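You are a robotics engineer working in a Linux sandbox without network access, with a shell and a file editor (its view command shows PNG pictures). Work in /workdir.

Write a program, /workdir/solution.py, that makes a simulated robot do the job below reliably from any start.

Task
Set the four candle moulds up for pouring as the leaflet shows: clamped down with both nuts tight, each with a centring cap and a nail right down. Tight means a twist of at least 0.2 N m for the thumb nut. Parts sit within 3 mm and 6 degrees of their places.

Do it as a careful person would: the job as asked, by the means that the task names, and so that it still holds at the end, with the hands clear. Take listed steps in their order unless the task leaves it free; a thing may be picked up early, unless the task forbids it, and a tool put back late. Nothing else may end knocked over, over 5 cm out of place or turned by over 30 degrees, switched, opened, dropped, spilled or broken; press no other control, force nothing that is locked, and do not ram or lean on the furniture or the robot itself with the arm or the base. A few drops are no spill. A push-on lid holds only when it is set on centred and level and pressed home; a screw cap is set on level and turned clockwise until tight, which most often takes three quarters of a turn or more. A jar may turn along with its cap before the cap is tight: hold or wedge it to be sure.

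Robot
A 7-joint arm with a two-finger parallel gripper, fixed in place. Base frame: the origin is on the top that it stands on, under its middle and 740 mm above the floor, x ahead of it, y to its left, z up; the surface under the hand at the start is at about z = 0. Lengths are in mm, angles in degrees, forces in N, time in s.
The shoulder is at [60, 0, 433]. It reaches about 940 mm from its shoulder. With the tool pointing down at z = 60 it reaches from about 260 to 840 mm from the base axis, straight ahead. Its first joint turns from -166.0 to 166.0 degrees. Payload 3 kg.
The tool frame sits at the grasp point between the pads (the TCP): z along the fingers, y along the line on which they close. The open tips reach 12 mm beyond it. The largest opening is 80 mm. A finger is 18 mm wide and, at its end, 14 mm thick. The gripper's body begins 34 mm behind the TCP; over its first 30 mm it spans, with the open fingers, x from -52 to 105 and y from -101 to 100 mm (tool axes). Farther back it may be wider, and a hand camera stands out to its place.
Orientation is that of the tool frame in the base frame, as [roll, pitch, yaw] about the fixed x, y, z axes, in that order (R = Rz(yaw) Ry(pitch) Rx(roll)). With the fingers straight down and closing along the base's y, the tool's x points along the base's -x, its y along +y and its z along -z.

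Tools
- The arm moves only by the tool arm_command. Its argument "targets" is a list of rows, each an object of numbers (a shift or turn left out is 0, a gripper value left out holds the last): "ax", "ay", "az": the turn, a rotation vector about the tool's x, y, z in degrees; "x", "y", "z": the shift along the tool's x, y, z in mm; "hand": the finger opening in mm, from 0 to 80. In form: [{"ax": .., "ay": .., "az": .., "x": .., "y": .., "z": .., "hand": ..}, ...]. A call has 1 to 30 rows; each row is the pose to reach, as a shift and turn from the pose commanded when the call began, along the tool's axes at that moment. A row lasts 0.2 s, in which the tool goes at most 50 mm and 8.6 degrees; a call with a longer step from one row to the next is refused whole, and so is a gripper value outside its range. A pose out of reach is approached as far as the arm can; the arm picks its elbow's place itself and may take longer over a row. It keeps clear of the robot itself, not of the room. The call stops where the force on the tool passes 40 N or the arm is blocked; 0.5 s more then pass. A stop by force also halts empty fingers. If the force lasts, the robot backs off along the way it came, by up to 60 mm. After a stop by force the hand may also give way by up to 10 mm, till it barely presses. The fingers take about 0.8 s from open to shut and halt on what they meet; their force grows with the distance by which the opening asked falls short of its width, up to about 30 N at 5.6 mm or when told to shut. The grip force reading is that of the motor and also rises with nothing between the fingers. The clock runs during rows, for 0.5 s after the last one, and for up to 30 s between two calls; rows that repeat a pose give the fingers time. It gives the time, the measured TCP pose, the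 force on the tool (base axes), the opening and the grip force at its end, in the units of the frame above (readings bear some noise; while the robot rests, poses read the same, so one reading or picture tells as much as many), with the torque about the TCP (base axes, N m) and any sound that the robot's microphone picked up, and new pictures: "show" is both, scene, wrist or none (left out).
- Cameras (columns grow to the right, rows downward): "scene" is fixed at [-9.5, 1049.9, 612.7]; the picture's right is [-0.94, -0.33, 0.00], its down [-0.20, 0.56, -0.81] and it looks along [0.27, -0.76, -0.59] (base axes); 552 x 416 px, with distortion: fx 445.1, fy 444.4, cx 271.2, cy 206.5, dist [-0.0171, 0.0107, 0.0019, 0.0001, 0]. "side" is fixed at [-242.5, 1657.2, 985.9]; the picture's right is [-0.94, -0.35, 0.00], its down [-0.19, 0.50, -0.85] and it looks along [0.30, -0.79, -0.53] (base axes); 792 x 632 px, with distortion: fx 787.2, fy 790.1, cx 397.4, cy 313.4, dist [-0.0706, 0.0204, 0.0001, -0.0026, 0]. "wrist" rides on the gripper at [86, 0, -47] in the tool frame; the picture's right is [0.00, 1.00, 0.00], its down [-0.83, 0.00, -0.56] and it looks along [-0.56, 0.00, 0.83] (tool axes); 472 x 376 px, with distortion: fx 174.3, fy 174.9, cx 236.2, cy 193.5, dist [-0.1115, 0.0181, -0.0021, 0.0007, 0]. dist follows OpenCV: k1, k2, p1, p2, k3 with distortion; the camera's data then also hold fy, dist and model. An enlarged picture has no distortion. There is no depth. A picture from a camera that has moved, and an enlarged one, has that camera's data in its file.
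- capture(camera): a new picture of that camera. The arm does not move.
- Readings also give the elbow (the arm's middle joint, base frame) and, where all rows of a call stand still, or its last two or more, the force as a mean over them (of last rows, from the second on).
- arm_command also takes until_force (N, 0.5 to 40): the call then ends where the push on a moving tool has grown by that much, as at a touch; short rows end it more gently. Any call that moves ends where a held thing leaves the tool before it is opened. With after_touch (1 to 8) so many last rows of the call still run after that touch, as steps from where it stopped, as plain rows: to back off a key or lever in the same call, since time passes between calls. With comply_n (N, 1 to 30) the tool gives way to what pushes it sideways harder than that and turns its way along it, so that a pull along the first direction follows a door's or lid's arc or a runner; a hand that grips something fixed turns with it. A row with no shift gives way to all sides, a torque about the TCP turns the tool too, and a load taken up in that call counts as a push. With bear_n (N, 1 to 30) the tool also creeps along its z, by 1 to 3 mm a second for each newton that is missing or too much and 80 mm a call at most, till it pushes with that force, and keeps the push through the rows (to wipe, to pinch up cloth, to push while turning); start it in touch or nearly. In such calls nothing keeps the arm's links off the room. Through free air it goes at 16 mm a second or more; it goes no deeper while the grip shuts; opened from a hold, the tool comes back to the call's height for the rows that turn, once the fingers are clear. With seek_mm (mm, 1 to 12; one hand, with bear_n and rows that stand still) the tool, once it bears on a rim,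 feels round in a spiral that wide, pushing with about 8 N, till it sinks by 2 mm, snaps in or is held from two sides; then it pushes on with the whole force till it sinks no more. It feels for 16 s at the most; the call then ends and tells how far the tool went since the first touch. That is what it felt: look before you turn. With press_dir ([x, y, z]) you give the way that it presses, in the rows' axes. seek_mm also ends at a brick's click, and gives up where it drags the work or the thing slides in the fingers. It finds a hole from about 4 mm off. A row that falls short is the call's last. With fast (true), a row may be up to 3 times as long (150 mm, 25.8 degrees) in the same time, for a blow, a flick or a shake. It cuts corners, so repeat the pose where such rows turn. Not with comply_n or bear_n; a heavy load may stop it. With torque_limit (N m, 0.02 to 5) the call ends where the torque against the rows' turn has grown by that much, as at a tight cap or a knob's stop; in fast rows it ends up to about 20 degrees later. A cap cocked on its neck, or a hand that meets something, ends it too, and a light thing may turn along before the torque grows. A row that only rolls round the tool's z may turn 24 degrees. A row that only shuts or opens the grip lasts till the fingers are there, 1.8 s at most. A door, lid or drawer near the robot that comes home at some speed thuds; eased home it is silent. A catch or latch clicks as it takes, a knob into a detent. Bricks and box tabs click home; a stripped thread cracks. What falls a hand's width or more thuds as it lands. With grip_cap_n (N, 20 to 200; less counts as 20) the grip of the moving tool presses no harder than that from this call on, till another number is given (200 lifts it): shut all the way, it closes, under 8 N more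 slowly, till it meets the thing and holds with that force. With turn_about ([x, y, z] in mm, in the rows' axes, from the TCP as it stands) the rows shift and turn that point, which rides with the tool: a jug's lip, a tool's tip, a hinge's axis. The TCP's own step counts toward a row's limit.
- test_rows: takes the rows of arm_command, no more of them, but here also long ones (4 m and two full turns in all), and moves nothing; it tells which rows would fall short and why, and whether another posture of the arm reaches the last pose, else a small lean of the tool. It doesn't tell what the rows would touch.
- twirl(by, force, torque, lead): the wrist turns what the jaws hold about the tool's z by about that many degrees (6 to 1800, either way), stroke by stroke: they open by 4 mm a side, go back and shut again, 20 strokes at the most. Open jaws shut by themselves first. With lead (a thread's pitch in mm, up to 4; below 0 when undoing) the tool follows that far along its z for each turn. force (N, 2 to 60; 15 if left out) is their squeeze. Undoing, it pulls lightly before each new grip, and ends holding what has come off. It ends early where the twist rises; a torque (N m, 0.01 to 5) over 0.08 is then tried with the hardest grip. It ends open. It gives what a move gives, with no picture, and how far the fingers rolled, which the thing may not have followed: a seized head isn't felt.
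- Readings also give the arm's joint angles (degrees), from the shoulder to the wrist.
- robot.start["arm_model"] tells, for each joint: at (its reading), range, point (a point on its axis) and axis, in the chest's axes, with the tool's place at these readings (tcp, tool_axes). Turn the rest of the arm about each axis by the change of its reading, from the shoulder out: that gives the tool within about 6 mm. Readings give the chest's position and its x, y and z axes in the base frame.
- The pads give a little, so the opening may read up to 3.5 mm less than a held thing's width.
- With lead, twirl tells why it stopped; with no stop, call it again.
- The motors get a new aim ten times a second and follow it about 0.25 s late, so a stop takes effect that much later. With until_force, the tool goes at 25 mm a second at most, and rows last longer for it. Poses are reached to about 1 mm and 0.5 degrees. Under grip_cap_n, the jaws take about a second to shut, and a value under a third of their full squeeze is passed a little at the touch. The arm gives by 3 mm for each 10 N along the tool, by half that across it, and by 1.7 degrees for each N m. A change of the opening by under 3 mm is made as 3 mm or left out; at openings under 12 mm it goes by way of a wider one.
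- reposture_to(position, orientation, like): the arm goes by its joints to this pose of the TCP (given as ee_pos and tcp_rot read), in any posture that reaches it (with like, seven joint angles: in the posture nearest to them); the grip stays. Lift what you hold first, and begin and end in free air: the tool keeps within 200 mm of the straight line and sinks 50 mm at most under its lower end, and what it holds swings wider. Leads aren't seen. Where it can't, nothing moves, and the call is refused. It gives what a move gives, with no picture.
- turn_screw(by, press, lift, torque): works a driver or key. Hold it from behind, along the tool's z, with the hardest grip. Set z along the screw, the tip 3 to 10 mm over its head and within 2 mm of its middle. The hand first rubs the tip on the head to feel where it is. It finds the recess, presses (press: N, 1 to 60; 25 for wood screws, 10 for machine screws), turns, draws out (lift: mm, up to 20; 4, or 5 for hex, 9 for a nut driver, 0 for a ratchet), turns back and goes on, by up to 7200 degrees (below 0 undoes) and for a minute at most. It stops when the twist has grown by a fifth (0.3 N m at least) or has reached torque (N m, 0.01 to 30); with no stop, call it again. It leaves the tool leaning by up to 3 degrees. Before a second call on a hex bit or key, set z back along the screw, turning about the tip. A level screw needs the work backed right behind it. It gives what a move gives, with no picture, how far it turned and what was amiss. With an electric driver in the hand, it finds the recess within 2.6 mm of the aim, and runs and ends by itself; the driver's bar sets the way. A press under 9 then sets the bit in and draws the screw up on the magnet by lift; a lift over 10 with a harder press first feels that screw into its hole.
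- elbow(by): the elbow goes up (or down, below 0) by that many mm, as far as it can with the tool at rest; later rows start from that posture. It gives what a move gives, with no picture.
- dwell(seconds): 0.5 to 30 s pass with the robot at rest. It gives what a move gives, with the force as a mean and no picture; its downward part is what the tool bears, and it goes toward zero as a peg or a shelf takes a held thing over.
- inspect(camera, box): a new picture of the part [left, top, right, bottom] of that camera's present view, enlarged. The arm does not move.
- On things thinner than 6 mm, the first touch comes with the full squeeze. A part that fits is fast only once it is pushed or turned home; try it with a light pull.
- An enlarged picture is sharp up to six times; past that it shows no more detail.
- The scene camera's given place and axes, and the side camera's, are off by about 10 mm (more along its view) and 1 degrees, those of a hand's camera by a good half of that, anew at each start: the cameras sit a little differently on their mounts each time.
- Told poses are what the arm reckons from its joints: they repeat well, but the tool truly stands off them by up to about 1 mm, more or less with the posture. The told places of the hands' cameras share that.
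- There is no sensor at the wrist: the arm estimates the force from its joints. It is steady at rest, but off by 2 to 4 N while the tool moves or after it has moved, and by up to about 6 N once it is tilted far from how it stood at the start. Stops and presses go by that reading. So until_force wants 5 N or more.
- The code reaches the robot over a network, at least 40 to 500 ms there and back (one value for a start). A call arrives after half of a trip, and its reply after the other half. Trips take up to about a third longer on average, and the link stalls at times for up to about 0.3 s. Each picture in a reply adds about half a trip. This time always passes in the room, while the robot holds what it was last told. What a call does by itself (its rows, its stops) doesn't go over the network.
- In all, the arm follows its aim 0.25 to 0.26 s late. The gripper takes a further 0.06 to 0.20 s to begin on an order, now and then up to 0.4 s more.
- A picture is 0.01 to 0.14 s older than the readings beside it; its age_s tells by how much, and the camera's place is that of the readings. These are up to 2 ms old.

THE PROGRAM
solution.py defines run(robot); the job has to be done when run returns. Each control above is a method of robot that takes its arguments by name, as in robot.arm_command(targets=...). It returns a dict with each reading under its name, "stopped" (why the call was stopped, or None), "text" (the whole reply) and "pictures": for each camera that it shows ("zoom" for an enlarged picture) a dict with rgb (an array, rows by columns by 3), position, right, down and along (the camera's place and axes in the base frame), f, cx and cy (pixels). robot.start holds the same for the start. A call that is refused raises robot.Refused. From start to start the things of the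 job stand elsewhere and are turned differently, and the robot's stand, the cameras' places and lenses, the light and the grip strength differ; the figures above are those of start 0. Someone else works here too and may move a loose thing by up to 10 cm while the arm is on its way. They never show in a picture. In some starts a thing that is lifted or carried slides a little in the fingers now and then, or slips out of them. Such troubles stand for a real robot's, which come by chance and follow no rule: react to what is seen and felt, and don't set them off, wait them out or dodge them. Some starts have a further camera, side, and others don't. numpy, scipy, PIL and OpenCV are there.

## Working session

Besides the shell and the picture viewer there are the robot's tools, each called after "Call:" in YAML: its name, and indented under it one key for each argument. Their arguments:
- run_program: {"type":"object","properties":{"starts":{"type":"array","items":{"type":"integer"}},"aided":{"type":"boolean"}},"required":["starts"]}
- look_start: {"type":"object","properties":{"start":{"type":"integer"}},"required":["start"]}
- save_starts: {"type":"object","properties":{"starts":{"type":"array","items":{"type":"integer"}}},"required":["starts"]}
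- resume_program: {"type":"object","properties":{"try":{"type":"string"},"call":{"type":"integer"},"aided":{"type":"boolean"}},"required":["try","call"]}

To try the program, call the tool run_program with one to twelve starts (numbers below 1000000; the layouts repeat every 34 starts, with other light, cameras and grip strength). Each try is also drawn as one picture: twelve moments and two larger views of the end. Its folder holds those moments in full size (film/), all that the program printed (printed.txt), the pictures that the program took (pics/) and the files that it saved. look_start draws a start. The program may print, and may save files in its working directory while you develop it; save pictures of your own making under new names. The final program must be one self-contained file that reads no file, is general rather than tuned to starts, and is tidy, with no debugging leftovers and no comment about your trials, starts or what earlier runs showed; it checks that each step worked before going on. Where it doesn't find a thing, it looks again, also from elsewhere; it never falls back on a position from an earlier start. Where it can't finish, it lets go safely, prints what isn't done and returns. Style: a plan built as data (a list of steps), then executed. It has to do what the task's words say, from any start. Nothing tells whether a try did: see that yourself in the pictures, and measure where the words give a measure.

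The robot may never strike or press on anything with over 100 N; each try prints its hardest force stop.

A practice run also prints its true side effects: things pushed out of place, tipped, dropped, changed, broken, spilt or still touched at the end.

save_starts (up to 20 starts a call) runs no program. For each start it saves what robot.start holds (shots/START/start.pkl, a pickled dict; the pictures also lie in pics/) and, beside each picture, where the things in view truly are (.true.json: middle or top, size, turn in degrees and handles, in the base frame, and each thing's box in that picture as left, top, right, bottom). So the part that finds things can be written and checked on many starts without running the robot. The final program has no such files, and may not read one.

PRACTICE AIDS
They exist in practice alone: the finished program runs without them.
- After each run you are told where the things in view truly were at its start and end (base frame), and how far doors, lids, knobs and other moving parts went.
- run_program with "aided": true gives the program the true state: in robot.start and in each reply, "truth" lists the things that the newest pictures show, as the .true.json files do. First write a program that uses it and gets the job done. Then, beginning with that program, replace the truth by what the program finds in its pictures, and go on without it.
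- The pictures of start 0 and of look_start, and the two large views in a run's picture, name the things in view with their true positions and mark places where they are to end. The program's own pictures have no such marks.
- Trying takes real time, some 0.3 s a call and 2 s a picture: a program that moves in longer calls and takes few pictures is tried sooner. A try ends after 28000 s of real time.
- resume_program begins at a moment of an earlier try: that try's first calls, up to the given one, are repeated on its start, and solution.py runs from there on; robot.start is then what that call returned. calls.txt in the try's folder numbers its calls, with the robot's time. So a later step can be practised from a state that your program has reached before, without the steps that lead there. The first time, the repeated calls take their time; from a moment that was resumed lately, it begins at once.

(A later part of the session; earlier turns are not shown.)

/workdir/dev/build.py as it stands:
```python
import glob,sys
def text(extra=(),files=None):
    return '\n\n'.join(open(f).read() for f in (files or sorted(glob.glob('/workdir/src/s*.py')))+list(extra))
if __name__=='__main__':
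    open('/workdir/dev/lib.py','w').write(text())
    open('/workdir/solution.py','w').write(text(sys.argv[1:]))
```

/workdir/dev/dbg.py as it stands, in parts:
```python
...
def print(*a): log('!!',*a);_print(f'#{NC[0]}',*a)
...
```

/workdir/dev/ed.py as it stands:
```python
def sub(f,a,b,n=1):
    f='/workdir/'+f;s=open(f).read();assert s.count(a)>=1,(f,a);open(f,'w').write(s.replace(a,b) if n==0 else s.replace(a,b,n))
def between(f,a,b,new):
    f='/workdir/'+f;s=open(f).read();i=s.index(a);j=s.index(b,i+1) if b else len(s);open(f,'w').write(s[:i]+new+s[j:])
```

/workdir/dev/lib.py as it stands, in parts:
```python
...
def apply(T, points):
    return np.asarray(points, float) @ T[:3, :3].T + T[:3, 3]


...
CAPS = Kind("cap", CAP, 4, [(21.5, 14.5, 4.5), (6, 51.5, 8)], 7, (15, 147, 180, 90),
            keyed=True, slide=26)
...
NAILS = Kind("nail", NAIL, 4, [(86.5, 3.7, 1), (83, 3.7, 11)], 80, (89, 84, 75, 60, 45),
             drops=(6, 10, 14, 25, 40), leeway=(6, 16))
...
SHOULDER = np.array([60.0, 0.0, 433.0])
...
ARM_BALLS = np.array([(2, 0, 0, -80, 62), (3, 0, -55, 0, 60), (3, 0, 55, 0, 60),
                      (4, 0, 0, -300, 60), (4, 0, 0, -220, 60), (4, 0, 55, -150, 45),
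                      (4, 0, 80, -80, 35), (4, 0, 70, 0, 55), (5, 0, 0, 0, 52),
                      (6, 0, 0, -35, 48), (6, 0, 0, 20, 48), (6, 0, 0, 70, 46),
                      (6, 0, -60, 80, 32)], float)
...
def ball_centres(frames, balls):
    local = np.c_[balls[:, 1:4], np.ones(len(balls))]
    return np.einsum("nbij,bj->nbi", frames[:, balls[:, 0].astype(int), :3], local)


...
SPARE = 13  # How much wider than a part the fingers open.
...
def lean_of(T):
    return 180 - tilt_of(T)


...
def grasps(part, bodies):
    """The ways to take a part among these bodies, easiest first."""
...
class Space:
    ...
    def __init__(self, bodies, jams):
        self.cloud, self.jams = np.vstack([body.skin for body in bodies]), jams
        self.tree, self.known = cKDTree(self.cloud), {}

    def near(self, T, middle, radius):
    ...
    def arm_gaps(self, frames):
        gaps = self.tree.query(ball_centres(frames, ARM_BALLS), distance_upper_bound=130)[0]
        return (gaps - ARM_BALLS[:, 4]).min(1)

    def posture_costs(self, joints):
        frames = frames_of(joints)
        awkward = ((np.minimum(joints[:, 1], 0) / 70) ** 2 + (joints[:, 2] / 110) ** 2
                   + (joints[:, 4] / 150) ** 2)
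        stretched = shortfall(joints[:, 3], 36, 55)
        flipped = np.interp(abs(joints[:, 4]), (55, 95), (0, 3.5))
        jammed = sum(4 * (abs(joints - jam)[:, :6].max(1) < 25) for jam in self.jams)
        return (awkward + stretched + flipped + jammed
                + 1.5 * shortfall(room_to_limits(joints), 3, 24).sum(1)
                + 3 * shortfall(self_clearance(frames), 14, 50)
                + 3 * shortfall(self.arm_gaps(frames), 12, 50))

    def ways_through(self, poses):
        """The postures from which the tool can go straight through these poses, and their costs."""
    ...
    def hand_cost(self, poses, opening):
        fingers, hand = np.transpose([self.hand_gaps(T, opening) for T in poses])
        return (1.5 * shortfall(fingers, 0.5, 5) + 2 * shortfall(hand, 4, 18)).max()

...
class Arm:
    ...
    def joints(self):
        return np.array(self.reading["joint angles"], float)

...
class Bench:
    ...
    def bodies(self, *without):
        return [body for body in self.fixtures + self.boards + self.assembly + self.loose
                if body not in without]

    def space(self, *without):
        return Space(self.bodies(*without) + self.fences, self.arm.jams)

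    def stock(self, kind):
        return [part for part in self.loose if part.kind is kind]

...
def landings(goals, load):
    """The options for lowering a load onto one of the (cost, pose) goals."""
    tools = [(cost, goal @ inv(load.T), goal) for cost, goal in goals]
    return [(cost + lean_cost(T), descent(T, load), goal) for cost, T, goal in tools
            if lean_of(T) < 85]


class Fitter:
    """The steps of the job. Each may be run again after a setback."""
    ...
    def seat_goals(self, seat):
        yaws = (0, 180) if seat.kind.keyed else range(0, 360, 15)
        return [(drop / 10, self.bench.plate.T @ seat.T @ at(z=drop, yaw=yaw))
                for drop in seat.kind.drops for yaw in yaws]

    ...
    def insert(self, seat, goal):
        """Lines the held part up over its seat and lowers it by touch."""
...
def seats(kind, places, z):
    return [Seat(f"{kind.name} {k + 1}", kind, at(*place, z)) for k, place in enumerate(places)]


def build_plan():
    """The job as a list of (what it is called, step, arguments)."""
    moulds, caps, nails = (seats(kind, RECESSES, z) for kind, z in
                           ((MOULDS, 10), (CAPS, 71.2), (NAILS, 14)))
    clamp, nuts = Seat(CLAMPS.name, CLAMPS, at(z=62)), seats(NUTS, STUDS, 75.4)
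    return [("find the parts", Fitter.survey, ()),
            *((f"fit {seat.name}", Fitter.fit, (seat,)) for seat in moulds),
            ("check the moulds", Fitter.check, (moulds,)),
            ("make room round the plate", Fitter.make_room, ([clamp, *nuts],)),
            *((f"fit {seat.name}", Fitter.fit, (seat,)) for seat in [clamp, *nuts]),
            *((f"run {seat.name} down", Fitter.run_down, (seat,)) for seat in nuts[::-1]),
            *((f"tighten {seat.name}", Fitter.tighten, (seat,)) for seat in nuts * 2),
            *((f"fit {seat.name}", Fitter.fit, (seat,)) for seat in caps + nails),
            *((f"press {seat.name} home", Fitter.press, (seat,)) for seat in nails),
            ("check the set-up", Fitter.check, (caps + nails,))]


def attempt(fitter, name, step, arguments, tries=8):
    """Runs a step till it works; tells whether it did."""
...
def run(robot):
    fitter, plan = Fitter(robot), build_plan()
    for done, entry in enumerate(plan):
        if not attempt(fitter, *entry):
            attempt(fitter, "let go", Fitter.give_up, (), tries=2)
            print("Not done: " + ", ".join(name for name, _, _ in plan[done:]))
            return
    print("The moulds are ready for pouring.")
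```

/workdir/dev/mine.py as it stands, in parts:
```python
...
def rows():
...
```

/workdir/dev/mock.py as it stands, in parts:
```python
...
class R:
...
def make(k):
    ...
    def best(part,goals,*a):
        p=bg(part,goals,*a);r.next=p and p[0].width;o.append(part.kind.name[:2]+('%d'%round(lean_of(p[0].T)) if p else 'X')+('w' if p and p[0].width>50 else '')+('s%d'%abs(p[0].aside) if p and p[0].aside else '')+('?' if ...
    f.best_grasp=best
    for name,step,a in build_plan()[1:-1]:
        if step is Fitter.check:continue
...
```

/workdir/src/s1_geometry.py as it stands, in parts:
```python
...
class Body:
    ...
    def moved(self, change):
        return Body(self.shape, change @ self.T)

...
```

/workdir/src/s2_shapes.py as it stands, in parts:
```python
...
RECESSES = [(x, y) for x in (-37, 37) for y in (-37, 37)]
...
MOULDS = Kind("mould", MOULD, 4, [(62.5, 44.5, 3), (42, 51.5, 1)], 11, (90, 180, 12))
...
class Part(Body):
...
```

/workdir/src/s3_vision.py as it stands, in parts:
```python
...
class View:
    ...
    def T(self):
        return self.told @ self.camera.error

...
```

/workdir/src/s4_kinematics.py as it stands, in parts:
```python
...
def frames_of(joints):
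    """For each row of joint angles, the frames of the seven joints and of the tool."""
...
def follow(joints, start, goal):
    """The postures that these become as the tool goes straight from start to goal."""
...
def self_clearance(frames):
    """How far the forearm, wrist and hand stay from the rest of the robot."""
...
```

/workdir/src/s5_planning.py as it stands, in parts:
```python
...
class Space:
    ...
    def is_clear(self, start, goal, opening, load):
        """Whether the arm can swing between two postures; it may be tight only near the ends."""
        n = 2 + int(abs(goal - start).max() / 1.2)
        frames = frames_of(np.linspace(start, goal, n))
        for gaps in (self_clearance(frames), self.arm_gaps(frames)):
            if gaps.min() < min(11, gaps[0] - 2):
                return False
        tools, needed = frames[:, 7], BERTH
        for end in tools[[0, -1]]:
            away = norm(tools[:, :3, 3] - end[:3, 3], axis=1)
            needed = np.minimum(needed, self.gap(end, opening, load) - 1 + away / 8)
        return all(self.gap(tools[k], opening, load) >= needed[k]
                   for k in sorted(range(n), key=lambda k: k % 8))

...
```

View /workdir/my/s2.png

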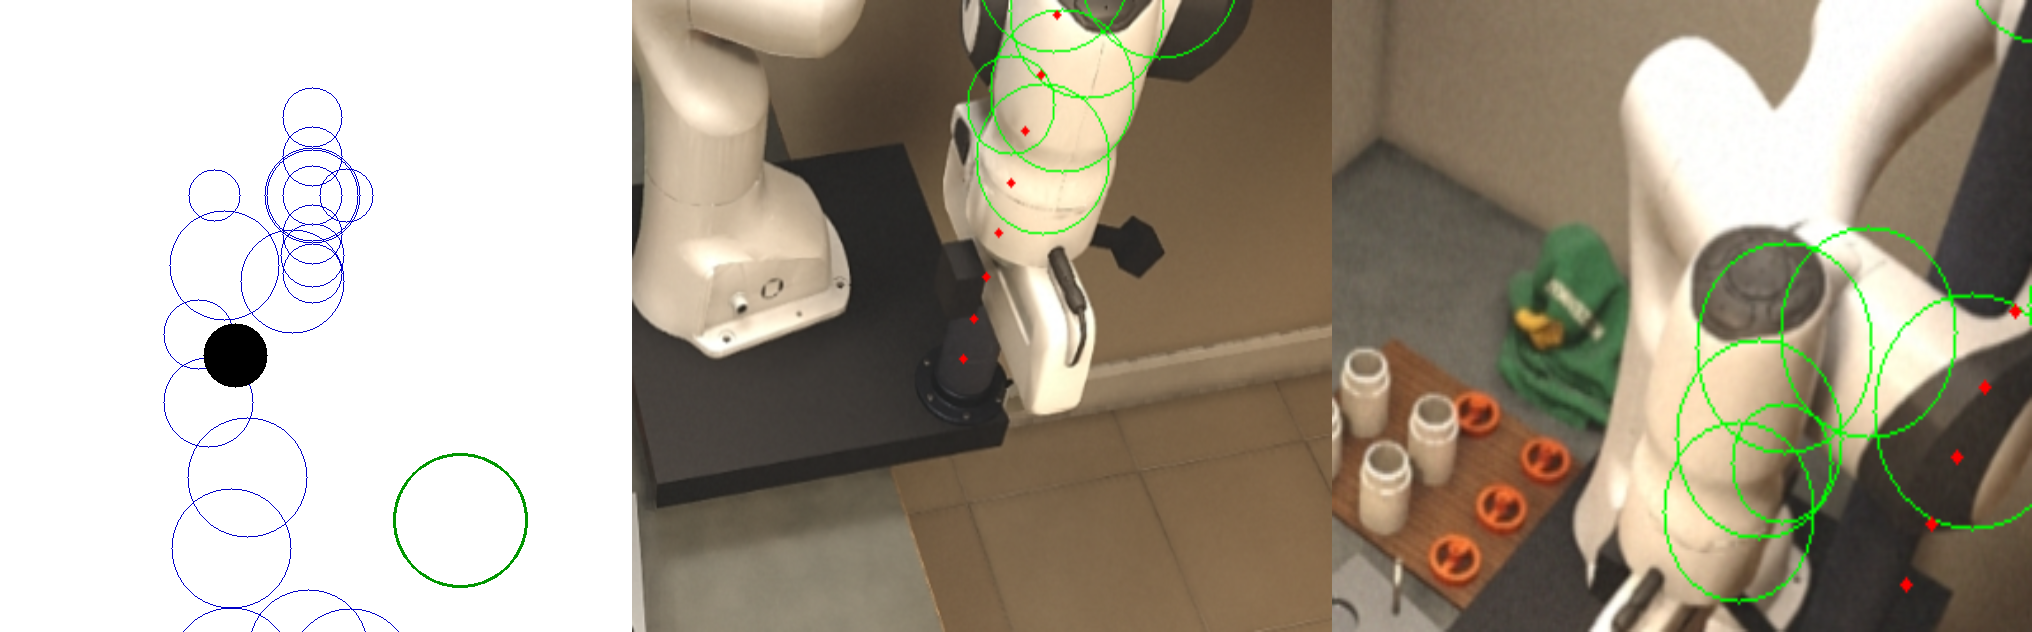

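```bash
cd /workdir && export OMP_NUM_THREADS=1 OPENBLAS_NUM_THREADS=1 && cat > /tmp/e3.py <<'E'
import sys;sys.path.insert(0,'/workdir/dev')
from ed import *
sub('src/s5_planning.py','''            if gaps.min() < min(11''','''            if gaps[0] < -20:  # The mast stands in the hollow of the forearm, which the balls fill.
                gaps = gaps[np.argmax(gaps > 13):]
            if gaps.min() < min(11''')
E
python3 /tmp/e3.py; python3 dev/build.py dev/dbg.py; cat > dev/y7.py <<'E'
from mine import *
def jac(Q):
    frames=frames_of(Q);tool=frames[:,7]
    axes = np.stack([frames[:, k, :3, 1 if k % 2 else 2] for k in range(7)], 1)
    levers = tool[:, None, :3, 3] - frames[:, :7, :3, 3]
    return np.concatenate([np.cross(axes, levers)/1000, axes], 2)
out=[];seen=set()
for run,n,a,b,ok,ex,gf,dt in rows():
    key=(tuple((a/3).round()),tuple((b/3).round()))
    if key in seen or not ex:continue
    seen.add(key)
    Q=np.linspace(a,b,40);J=jac(Q);sv=np.linalg.svd(J,compute_uv=False)[:,-1]
    F=frames_of(Q)[:,7];q=a
    for T0,T1 in zip(F[:-1],F[1:]):q=follow(q,T0,T1)[0]
    if abs(Q[:,4]).max()>95 or not ok:out.append((ok,run[4:],n,a.round().astype(int),b.round().astype(int),int(sv.min()*1000),int(abs(q-b).max()),round(gf),round(dt,1)))
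for o in sorted(out,key=lambda o:(o[0],o[5]))[:105]:
    if not o[0] or o[5]<75:print(*o)
E
python3 dev/y7.py | sed 's/  */ /g; s/start//'
```

```text
False 12 185 [ 60 26 -42 152 -143 -29 -34] [ 19 1 5 165 -25 11 -163] 1 117 31 0
False 12 186 [ 60 26 -42 152 -143 -29 -34] [ 39 13 -19 158 -84 -9 -98] 1 35 31 0
False 1 153 [ 19 7 -47 158 -101 -11 -54] [ 19 -6 -32 167 -60 5 -35] 2 8 39 0
False 11 79 [ 98 11 -90 165 -50 -1 51] [ 108 11 -84 163 -143 -19 -11] 2 12 20 0
False 11 80 [ 98 11 -90 165 -50 -1 51] [103 11 -87 164 -97 -10 20] 2 8 20 0
False 17 52 [ 51 5 -41 165 54 -2 78] [ 3 10 22 159 102 -15 32] 2 72 43 0
False 0 270 [ 44 12 26 164 106 -12 28] [112 17 -32 160 46 3 13] 3 9 30 0
False 17 51 [ 51 5 -41 165 54 -2 78] [-45 14 84 153 149 -29 -15] 3 211 43 0
False 6 57 [ 6 -6 26 170 43 -1 -48] [ -2 21 56 146 140 -27 -135] 3 0 31 0
False 6 387 [ -53 -10 83 162 -157 -30 -6] [ -28 37 69 159 -54 34 -101] 3 23 31 0
False 6 388 [ -53 -10 83 162 -157 -30 -6] [ -41 13 76 160 -106 2 -53] 3 18 31 0
False 12 189 [ 38 14 -18 158 -88 -9 -94] [ 19 1 5 165 -25 11 -163] 4 2 31 0
False 6 78 [ 79 7 -57 160 -73 -3 -16] [ 110 15 -65 155 -142 -23 -3] 4 13 32 0
False 12 139 [-34 12 64 155 149 -22 60] [ 86 2 -32 162 3 16 -57] 5 71 31 0
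False 12 140 [-34 12 64 155 149 -22 60] [ 26 7 16 159 76 -3 2] 5 22 31 0
False 0 428 [ 35 30 3 163 109 -13 51] [ 77 45 -30 154 57 1 69] 6 58 30 0
False 11 84 [ 83 0 -76 163 -90 5 52] [ 108 12 -85 163 -143 -19 3] 6 90 21 0
False 11 86 [ 83 0 -76 163 -90 4 52] [ 108 12 -85 163 -143 -19 3] 6 90 20 0
False 17 95 [ 75 4 -62 164 -76 -1 41] [ 116 11 -85 163 -145 -19 -9] 6 94 42 0
False 17 96 [ 75 4 -62 164 -76 -1 41] [ 95 8 -73 164 -111 -10 16] 6 26 42 0
False 11 117 [101 -70 -66 162 -61 79 -72] [ 108 11 -84 163 -145 -19 -25] 7 88 20 0
False 11 119 [ 102 -26 -72 162 -102 26 -48] [ 108 11 -84 163 -145 -19 -25] 7 93 20 0
False 1 262 [ -21 12 41 163 115 -10 -124] [ 62 11 -35 164 45 9 -47] 10 87 39 0
False 12 422 [ 44 16 -21 160 -142 -21 -14] [ 61 -40 -22 166 -4 61 -133] 10 141 31 0
False 12 423 [ 44 16 -21 160 -142 -21 -14] [ 52 -12 -21 163 -73 20 -73] 10 80 31 0
False 12 424 [ 44 16 -21 160 -142 -21 -14] [ 48 2 -21 162 -108 0 -44] 10 42 31 0
False 0 312 [-13 26 28 155 158 -30 24] [ 0 -22 37 165 59 37 -19] 15 7 30 0
False 0 313 [-13 26 28 155 158 -30 24] [ -6 2 33 160 108 3 3] 15 9 30 0
False 6 430 [ 90 15 -32 140 -71 7 67] [ 126 15 -81 154 -146 -27 91] 17 110 31 0
False 11 52 [ 94 7 -79 160 105 3 39] [ 95 -20 -78 160 141 -30 -1] 18 11 21 0
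False 12 1206 [ 92 19 -34 137 -76 5 0] [ 125 15 -78 153 -146 -28 31] 19 113 32 0
False 6 411 [ 77 23 -24 128 -79 5 20] [ 95 17 -60 145 -149 -30 55] 23 160 31 0
False 6 384 [ 1 7 12 161 -151 -26 -31] [ -51 -9 83 161 -159 -30 -3] 26 63 32 0
False 6 361 [-59 44 75 150 142 -30 -70] [-25 18 48 145 82 12 -43] 34 46 30 0
False 6 360 [-59 44 75 150 142 -30 -70] [ 9 -8 20 140 22 53 -15] 35 129 30 0
False 6 391 [ -39 13 74 160 -108 1 -51] [ -28 37 69 159 -54 34 -101] 49 1 31 0
False 11 55 [ 96 -20 -78 160 140 -30 0] [-21 16 58 151 144 -24 9] 61 83 20 0
False 0 293 [ 2 -25 42 167 28 32 115] [108 27 -40 146 13 10 67] 114 69 30 0
True 12 188 [ 48 20 -30 155 -115 -19 -65] [ 38 14 -18 158 -88 -9 -94] 0 16 31 1.6
True 6 99 [ 73 13 -55 155 -105 -14 -35] [ 77 9 -48 158 -71 -5 -45] 0 36 31 1.9
True 0 103 [ 71 16 -53 152 -106 -18 90] [ 63 11 -36 152 -79 -7 69] 1 0 30 1.3
True 6 119 [ -37 11 63 159 107 -14 -155] [ -18 6 57 163 76 -5 -155] 1 2 31 2.0
True 6 389 [ -53 -10 83 162 -157 -30 -6] [ -45 2 78 161 -133 -14 -28] 1 19 31 2.3
True 1 154 [ 19 7 -47 158 -101 -11 -54] [ 20 0 -40 162 -82 -3 -42] 2 3 38 2.0
True 0 82 [ 84 12 -50 152 -101 -13 57] [ 84 1 -42 159 -60 3 40] 2 58 31 1.6
True 0 271 [ 44 12 26 164 106 -12 28] [ 77 14 -2 162 76 -5 20] 2 6 30 1.8
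True 12 1274 [ 24 13 -17 159 -142 -24 9] [109 -47 -79 161 -45 52 90] 2 51 0 6.8
True 12 480 [ -37 -16 88 162 -138 -24 30] [ 57 -7 13 170 5 16 95] 3 109 0 8.9
True 12 1374 [ 138 -65 -61 158 -55 77 -112] [ 17 13 -15 158 -143 -24 -170] 3 88 0 34.9
True 12 474 [ 55 -28 -31 160 -20 46 -84] [-18 13 88 160 145 -23 -38] 4 108 0 4.6
True 17 54 [ 29 7 -12 163 74 -9 58] [ 5 10 20 159 100 -15 33] 4 62 42 1.7
True 6 79 [ 79 7 -57 160 -73 -3 -16] [ 93 11 -59 157 -109 -13 -8] 4 5 31 2.2
True 12 142 [ -4 10 40 157 113 -12 31] [ 25 7 17 159 76 -3 2] 5 13 31 1.7
True 12 162 [ -41 6 67 160 120 -11 -172] [ -24 2 66 163 92 -2 -178] 5 15 31 1.5
True 12 509 [ 52 23 -38 146 -137 -21 34] [ 71 16 -4 149 5 15 95] 5 122 0 7.7
True 0 429 [ 35 30 3 163 109 -13 51] [ 55 38 -13 158 83 -6 60] 6 18 30 1.6
True 1 91 [-16 18 13 152 62 0 70] [-59 22 40 153 122 -17 38] 6 68 0 2.7
True 1 99 [-61 12 52 155 115 -14 28] [-44 5 47 161 82 -3 47] 6 30 39 1.8
True 11 92 [ 83 0 -76 163 -90 4 52] [ 96 6 -82 163 -115 -8 26] 6 25 20 2.7
True 11 121 [ 105 -8 -78 163 -124 4 -36] [ 108 11 -83 163 -146 -19 -24] 6 7 20 1.6
True 12 1068 [ 92 15 -67 156 -142 -23 36] [ 54 2 -40 163 -77 1 38] 6 15 0 6.8
True 12 1290 [ 52 21 -36 150 -136 -18 31] [106 25 -68 162 72 24 48] 6 164 0 8.9
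True 0 94 [ 43 18 -11 151 -63 2 68] [ 50 22 -43 155 -118 -17 95] 7 7 0 2.1
True 12 113 [ 36 14 2 159 67 0 43] [-12 25 38 148 127 -19 75] 7 74 0 2.2
True 12 1266 [ 84 -6 7 163 -26 49 -22] [ 61 12 16 160 142 -24 -8] 7 8 0 8.8
True 12 1268 [ 61 12 16 160 142 -24 -8] [ 57 3 1 162 57 13 9] 7 29 0 4.6
True 12 1382 [ -42 -13 92 162 -143 -31 106] [ 12 57 61 155 -59 40 89] 7 2 0 2.8
True 6 390 [ -45 2 78 161 -133 -14 -28] [ -39 13 74 160 -108 1 -51] 7 14 31 1.7
True 0 263 [ 30 14 30 161 92 -6 40] [ 10 25 44 154 136 -21 67] 8 1 0 1.7
True 12 338 [ 45 11 23 166 86 -2 34] [ 18 17 42 163 110 -12 51] 8 34 0 1.5
True 12 466 [ 130 16 -73 154 -142 -26 37] [124 33 -81 165 75 34 48] 8 167 0 10.4
True 12 1563 [ 41 6 -22 159 -66 3 -128] [ 90 11 -63 160 -144 -18 -128] 8 106 0 2.7
True 1 426 [-47 15 22 157 98 -8 45] [-16 12 3 160 66 0 43] 9 11 40 2.1
True 12 404 [-38 13 44 165 112 -10 -17] [-29 7 52 168 86 1 -63] 9 3 31 2.5
True 12 415 [ 57 -16 -27 165 -23 27 -131] [ 33 32 -39 156 -145 -29 -43] 9 21 0 3.7
True 12 464 [ 79 -3 -14 163 -1 35 1] [ 130 16 -73 154 -142 -26 37] 9 114 0 5.0
True 12 1272 [ 35 8 -7 155 -48 15 -16] [ 24 13 -17 159 -142 -24 9] 9 11 0 3.0
True 1 263 [ -21 12 41 163 115 -10 -124] [ 19 12 5 164 80 -1 -86] 10 39 39 2.9
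True 12 436 [ 94 10 -52 136 -126 -17 0] [ 76 7 -32 139 -85 -2 -40] 10 39 31 1.8
True 12 460 [ 96 -14 -22 161 -27 43 -38] [ 121 14 -68 154 -147 -25 -122] 10 110 0 34.5
True 12 462 [ 121 14 -68 154 -147 -25 -122] [ 79 -3 -14 163 -1 35 1] 10 29 0 4.8
True 12 559 [ 26 4 -11 161 -87 2 -110] [ 78 15 -56 155 -142 -20 -129] 10 112 0 2.2
True 12 778 [ 9 5 4 154 -1 21 -98] [ 76 14 -54 155 -144 -20 -126] 10 117 0 7.9
True 12 1066 [ 72 -2 -39 164 -2 32 2] [ 92 15 -67 156 -142 -23 36] 10 101 0 4.8
True 12 1323 [ 0 6 12 154 -4 20 -95] [ 76 14 -53 155 -144 -20 -126] 10 117 0 7.3
True 12 1555 [ 82 15 -56 155 -141 -20 35] [ -2 10 11 151 -6 19 59] 10 23 0 7.4
True 0 366 [ 85 13 -21 161 37 8 22] [ 25 30 32 156 116 -13 91] 11 45 0 2.5
True 1 145 [ -17 17 -2 153 -68 2 -130] [ -4 23 -41 153 -123 -17 -95] 11 70 0 2.8
True 1 245 [-44 15 20 157 102 -8 41] [-15 12 2 160 66 0 43] 11 10 39 2.1
True 12 563 [ 24 2 11 164 0 30 0] [ 83 15 -57 155 -142 -21 36] 11 117 0 4.9
True 12 782 [ 23 1 12 164 -1 30 1] [ 85 16 -59 155 -141 -21 35] 11 118 0 4.8
True 12 784 [ 85 16 -59 155 -141 -21 35] [ -9 16 18 148 -15 18 50] 11 17 0 7.4
True 12 1064 [ 86 15 -66 156 -143 -22 -127] [ 72 -2 -39 164 -2 32 2] 11 10 0 4.7
True 12 1297 [ 113 28 -70 162 75 27 -149] [ 97 -18 -64 160 145 -31 -141] 11 69 0 7.3
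True 12 1327 [ 25 2 10 164 0 30 0] [ 85 16 -59 156 -140 -21 34] 11 116 0 4.7
True 12 1378 [ 41 8 0 157 0 45 0] [ 26 11 -19 160 -144 -25 11] 11 6 0 6.1
True 12 561 [ 78 15 -56 155 -142 -20 -129] [ 24 2 11 164 0 30 0] 12 36 0 4.8
True 12 571 [ 102 11 -69 162 -142 -17 34] [ 75 -20 -11 148 -4 66 3] 12 154 0 7.8
True 12 780 [ 76 14 -54 155 -144 -20 -126] [ 23 1 12 164 -1 30 1] 12 36 0 4.8
True 12 1038 [ 120 30 -77 163 72 30 -147] [ 97 -18 -65 160 146 -31 -143] 12 101 0 8.2
True 12 1325 [ 76 14 -53 155 -144 -20 -126] [ 25 2 10 164 0 30 0] 12 33 0 4.8
True 12 1551 [ 78 15 -56 155 -142 -20 -128] [ 24 2 11 163 -1 30 1] 12 36 0 4.7
True 12 1553 [ 24 2 11 163 -1 30 1] [ 82 15 -56 155 -141 -20 35] 12 117 0 4.8
True 6 59 [ 1 7 42 158 91 -14 -91] [ -5 22 59 147 138 -28 -132] 12 7 32 2.2
True 12 1235 [ -35 -15 86 162 -140 -24 32] [ -14 73 95 157 -72 106 -166] 13 47 0 9.3
```

```bash
cd /workdir && export OMP_NUM_THREADS=1 OPENBLAS_NUM_THREADS=1 && cat > dev/y8.py <<'E'
from mock import *
r,f=make(11);b=f.bench
S=seats(MOULDS,RECESSES,10)
for s in S:print(s.name,(b.plate.T@s.T)[:2,3].round())
for s in S[:2]:b.fitted[s.name]=Part(MOULDS,b.plate.T@s.T)
part=b.stock(MOULDS)[0];sp=b.space(part);seen=set()
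for g in grasps(part,b.bodies(part)):
    key=(round(lean_of(g.T)),g.width,np.sign(g.T[2,0]))
    if key in seen:continue
    seen.add(key);load=part.moved(inv(g.T));best=(99,)
    for c,poses,goal in landings(f.seat_goals(S[2]),load):
        h=sp.hand_cost(poses,g.width+SPARE)
        if np.isfinite(h):
            first,cost=sp.ways_through(poses);k=abs(first[:,4])<95
            if k.any():
                i=cost[k].argmin();q=first[k][i]
                if h+cost[k][i]<best[0]:best=(round(h+cost[k][i],1),round(h,1),q.round(),self_clearance(frames_of(q)).round(),follow(q,poses[0],poses[-1]).round())
    print(key,round(g.cost,1),*best)
E
python3 dev/y8.py | sed 's/  */ /g'
```

```text
mould 1 [225. 195.]
mould 2 [299. 195.]
mould 3 [225. 121.]
mould 4 [299. 121.]
(0, 44.5, np.float64(0.0)) 0.0 99
(8, 44.5, np.float64(-1.0)) 0.2 99
(8, 44.5, np.float64(1.0)) 0.2 99
(15, 44.5, np.float64(-1.0)) 0.4 99
(15, 44.5, np.float64(1.0)) 0.4 99
(0, 51.5, np.float64(0.0)) 1.0 99
(8, 51.5, np.float64(-1.0)) 1.2 99
(8, 51.5, np.float64(1.0)) 1.2 99
(15, 51.5, np.float64(-1.0)) 1.4 99
(15, 51.5, np.float64(1.0)) 1.4 99
(25, 51.5, np.float64(-1.0)) 1.8 99
(25, 51.5, np.float64(1.0)) 1.8 99
(35, 51.5, np.float64(-1.0)) 2.2 99
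(35, 51.5, np.float64(1.0)) 2.2 99
(45, 51.5, np.float64(-1.0)) 2.7 99
(45, 51.5, np.float64(1.0)) 2.7 99
(55, 51.5, np.float64(-1.0)) 3.2 99
(55, 51.5, np.float64(1.0)) 3.2 99
(65, 51.5, np.float64(-1.0)) 3.8 99
(65, 51.5, np.float64(1.0)) 3.8 99
```

```bash
cd /workdir && export OMP_NUM_THREADS=1 OPENBLAS_NUM_THREADS=1 && cat > /tmp/e4.py <<'E'
import sys;sys.path.insert(0,'/workdir/dev')
from ed import *
sub('src/s5_planning.py','flipped = np.interp(abs(joints[:, 4]), (55, 95), (0, 3.5))','flipped = np.interp(abs(joints[:, 4]), (55, 90, 115, 135), (0, 4.5, 4.5, 3.5))')
between('src/s8_job.py','def build_plan','    clamp, nuts =','''def build_plan(plate):
    """The job as a list of (what it is called, step, arguments), the nearest recess first."""
    recesses = sorted(RECESSES, key=lambda place: norm(apply(plate.T, (*place, 0)) - SHOULDER))
    moulds, caps, nails = (seats(kind, recesses, z) for kind, z in
                           ((MOULDS, 10), (CAPS, 71.2), (NAILS, 14)))
''')
sub('src/s8_job.py','''[("find the parts", Fitter.survey, ()),
            *((f"fit''','''[*((f"fit''')
sub('src/s8_job.py','''    fitter, plan = Fitter(robot), build_plan()
''','''    fitter = Fitter(robot)
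    if not attempt(fitter, "find the parts", Fitter.survey, ()):
        print("Not done: the kit wasn't found, so nothing is set up")
        return
    plan = build_plan(fitter.bench.plate)
''')
sub('dev/mock.py','build_plan()[1:-1]','build_plan(f.bench.plate)')
E
python3 /tmp/e4.py; python3 dev/build.py dev/dbg.py; (timeout 560 python3 dev/mock.py 2 > /tmp/m1.txt 2>&1 & timeout 560 python3 -m cProfile -o /tmp/p.prof dev/mock.py 11 > /tmp/m2.txt 2>&1; wait); cat /tmp/m1.txt /tmp/m2.txt; python3 -c "
import pstats;pstats.Stats('/tmp/p.prof').sort_stats('cumtime').print_stats(32)" | grep 'lib.py' | sed 's/.workdir.dev.//' | cut -c1-110
```

```text
2 mo15 mo8 mo15 mo15 ca45?(7) nu8 nu23(5) ca25 ca45(6) ca35 ca45(4) na15 | < 2 down:129><n nut 2:80><n nut 2:131><n nut 2:80><n nut 2:131>< 1 home:-146> 62 3440 301s
11 mo35w(6) mo15 mo15 mo15 ca55s26?(11) cl15 nu12(4) ca35 ca25 ca45 ca55s26(11) na35(6) na15 na15 | < 2 down:123><n nut 2:123><n nut 2:123><n nut 2:123><n nut 2:123>< 1 home:-150>< 2 home:-147>< 3 home:-146> 64 4009 507s
    17906    0.879    0.000  468.647    0.026 lib.py:902(cheapest)
   199820    1.199    0.000  467.127    0.002 lib.py:894(recall)
       15    0.003    0.000  445.114   29.674 lib.py:1567(fit)
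       16    0.555    0.035  429.946   26.872 lib.py:1419(best_grasp)
       15    0.000    0.000  426.368   28.425 lib.py:1435(pick)
    11970    1.414    0.000  406.006    0.034 lib.py:875(ways_through)
    32511    1.421    0.000  312.528    0.010 lib.py:863(posture_costs)
    32605  271.736    0.008  275.809    0.008 lib.py:859(arm_gaps)
    21016   15.549    0.001   76.082    0.004 lib.py:729(follow)
    69434    6.394    0.000   66.230    0.001 lib.py:845(hand_gaps)
    21461    0.298    0.000   64.403    0.003 lib.py:890(hand_cost)
       14    0.003    0.000   53.927    3.852 lib.py:1587(hover_over)
       10    0.002    0.000   48.503    4.850 lib.py:1600(over_nut)
        4    0.000    0.000   38.457    9.614 lib.py:1626(tighten)
   173295   16.594    0.000   37.946    0.000 lib.py:678(frames_of)
    32605    7.423    0.000   25.654    0.001 lib.py:752(self_clearance)
    70586   17.802    0.000   22.267    0.000 lib.py:842(near)
     2780    0.730    0.000   21.549    0.008 lib.py:1374(landings)
    69464    0.516    0.000   20.892    0.000 lib.py:319(gripper)
   625186    2.280    0.000   20.376    0.000 lib.py:296(block)
        8    0.000    0.000   19.466    2.433 lib.py:1628(<genexpr>)
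       15    0.002    0.000   18.540    1.236 lib.py:1475(carry)
   197704    0.377    0.000   16.991    0.000 lib.py:1368(descent)
  1018862    8.687    0.000   14.511    0.000 lib.py:40(motion)
   991696   12.381    0.000   13.810    0.000 lib.py:110(distance)
```

```bash
cd /workdir && export OMP_NUM_THREADS=1 OPENBLAS_NUM_THREADS=1 && cat > /tmp/e5.py <<'E'
import sys;sys.path.insert(0,'/workdir/dev')
from ed import *
sub('src/s5_planning.py','''        self.tree, self.known = cKDTree(self.cloud), {}
''','''        sparse = self.cloud[np.unique(self.cloud // 12, axis=0, return_index=True)[1]]
        self.tree, self.sparse_tree, self.known = cKDTree(self.cloud), cKDTree(sparse), {}
''')
sub('src/s5_planning.py','''self.tree.query(ball_centres(frames, ARM_BALLS), distance_upper_bound=130)[0]
        return (gaps - ARM_BALLS[:, 4]).min(1)''','''self.sparse_tree.query(ball_centres(frames, ARM_BALLS), distance_upper_bound=115)[0]
        return (gaps - ARM_BALLS[:, 4]).min(1) - 3''')
E
python3 /tmp/e5.py; python3 dev/build.py dev/dbg.py; (timeout 560 python3 dev/mock.py 17 12 > /tmp/m1.txt 2>&1 & timeout 560 python3 -m cProfile -o /tmp/p.prof dev/mock.py 25 > /tmp/m2.txt 2>&1; wait); cat /tmp/m1.txt /tmp/m2.txt; python3 -c "
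import pstats;pstats.Stats('/tmp/p.prof').sort_stats('tottime').print_stats(10)" | grep 'lib.py' | sed 's/.workdir.dev.//' | cut -c1-110
```

```text
17 mo45w(6) mo15 mo15 mo15 ca45s26?(8) cl25 nu45(5) ca35(4) ca35 ca35(4) ca45s26(8) na35(6) na15 na15 | < 2 down:115><n nut 2:115><n nut 2:118><n nut 2:115><n nut 2:118>< 1 home:-150>< 2 home:-147>< 3 home:-146> 68 3584 243s
12 mo15 mo15 mo15 mo15(4) caX? ca55(9) nu8 nu35(5) ca15 ca25 ca45(5) ca55(6) na15 | < 1 home:146> 70 3159 164s
25 mo0(6) mo15 mo15 mo15 ca45?(7) cl15 nu15 nu35(4) ca25 ca35 ca45 ca45(6) na25(6) na15 na8 | <mould 1:86><mould 1:148>< 2 down:128><n nut 2:128><n nut 2:128><n nut 2:128><n nut 2:128>< 1 home:149>< 2 home:145>< 3 home:145> 64 3938 304s
    26165   97.367    0.004  100.468    0.004 lib.py:860(arm_gaps)
    62950   15.474    0.000   19.280    0.000 lib.py:843(near)
   140190   14.022    0.000   32.025    0.000 lib.py:678(frames_of)
    16912   12.964    0.001   63.049    0.004 lib.py:729(follow)
   899828   11.983    0.000   13.299    0.000 lib.py:110(distance)
   945022    8.147    0.000   13.637    0.000 lib.py:40(motion)
  1330084    6.932    0.000    7.471    0.000 lib.py:65(apply)
    26165    6.267    0.000   21.607    0.001 lib.py:752(self_clearance)
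    61877    5.731    0.000   59.253    0.001 lib.py:846(hand_gaps)
```

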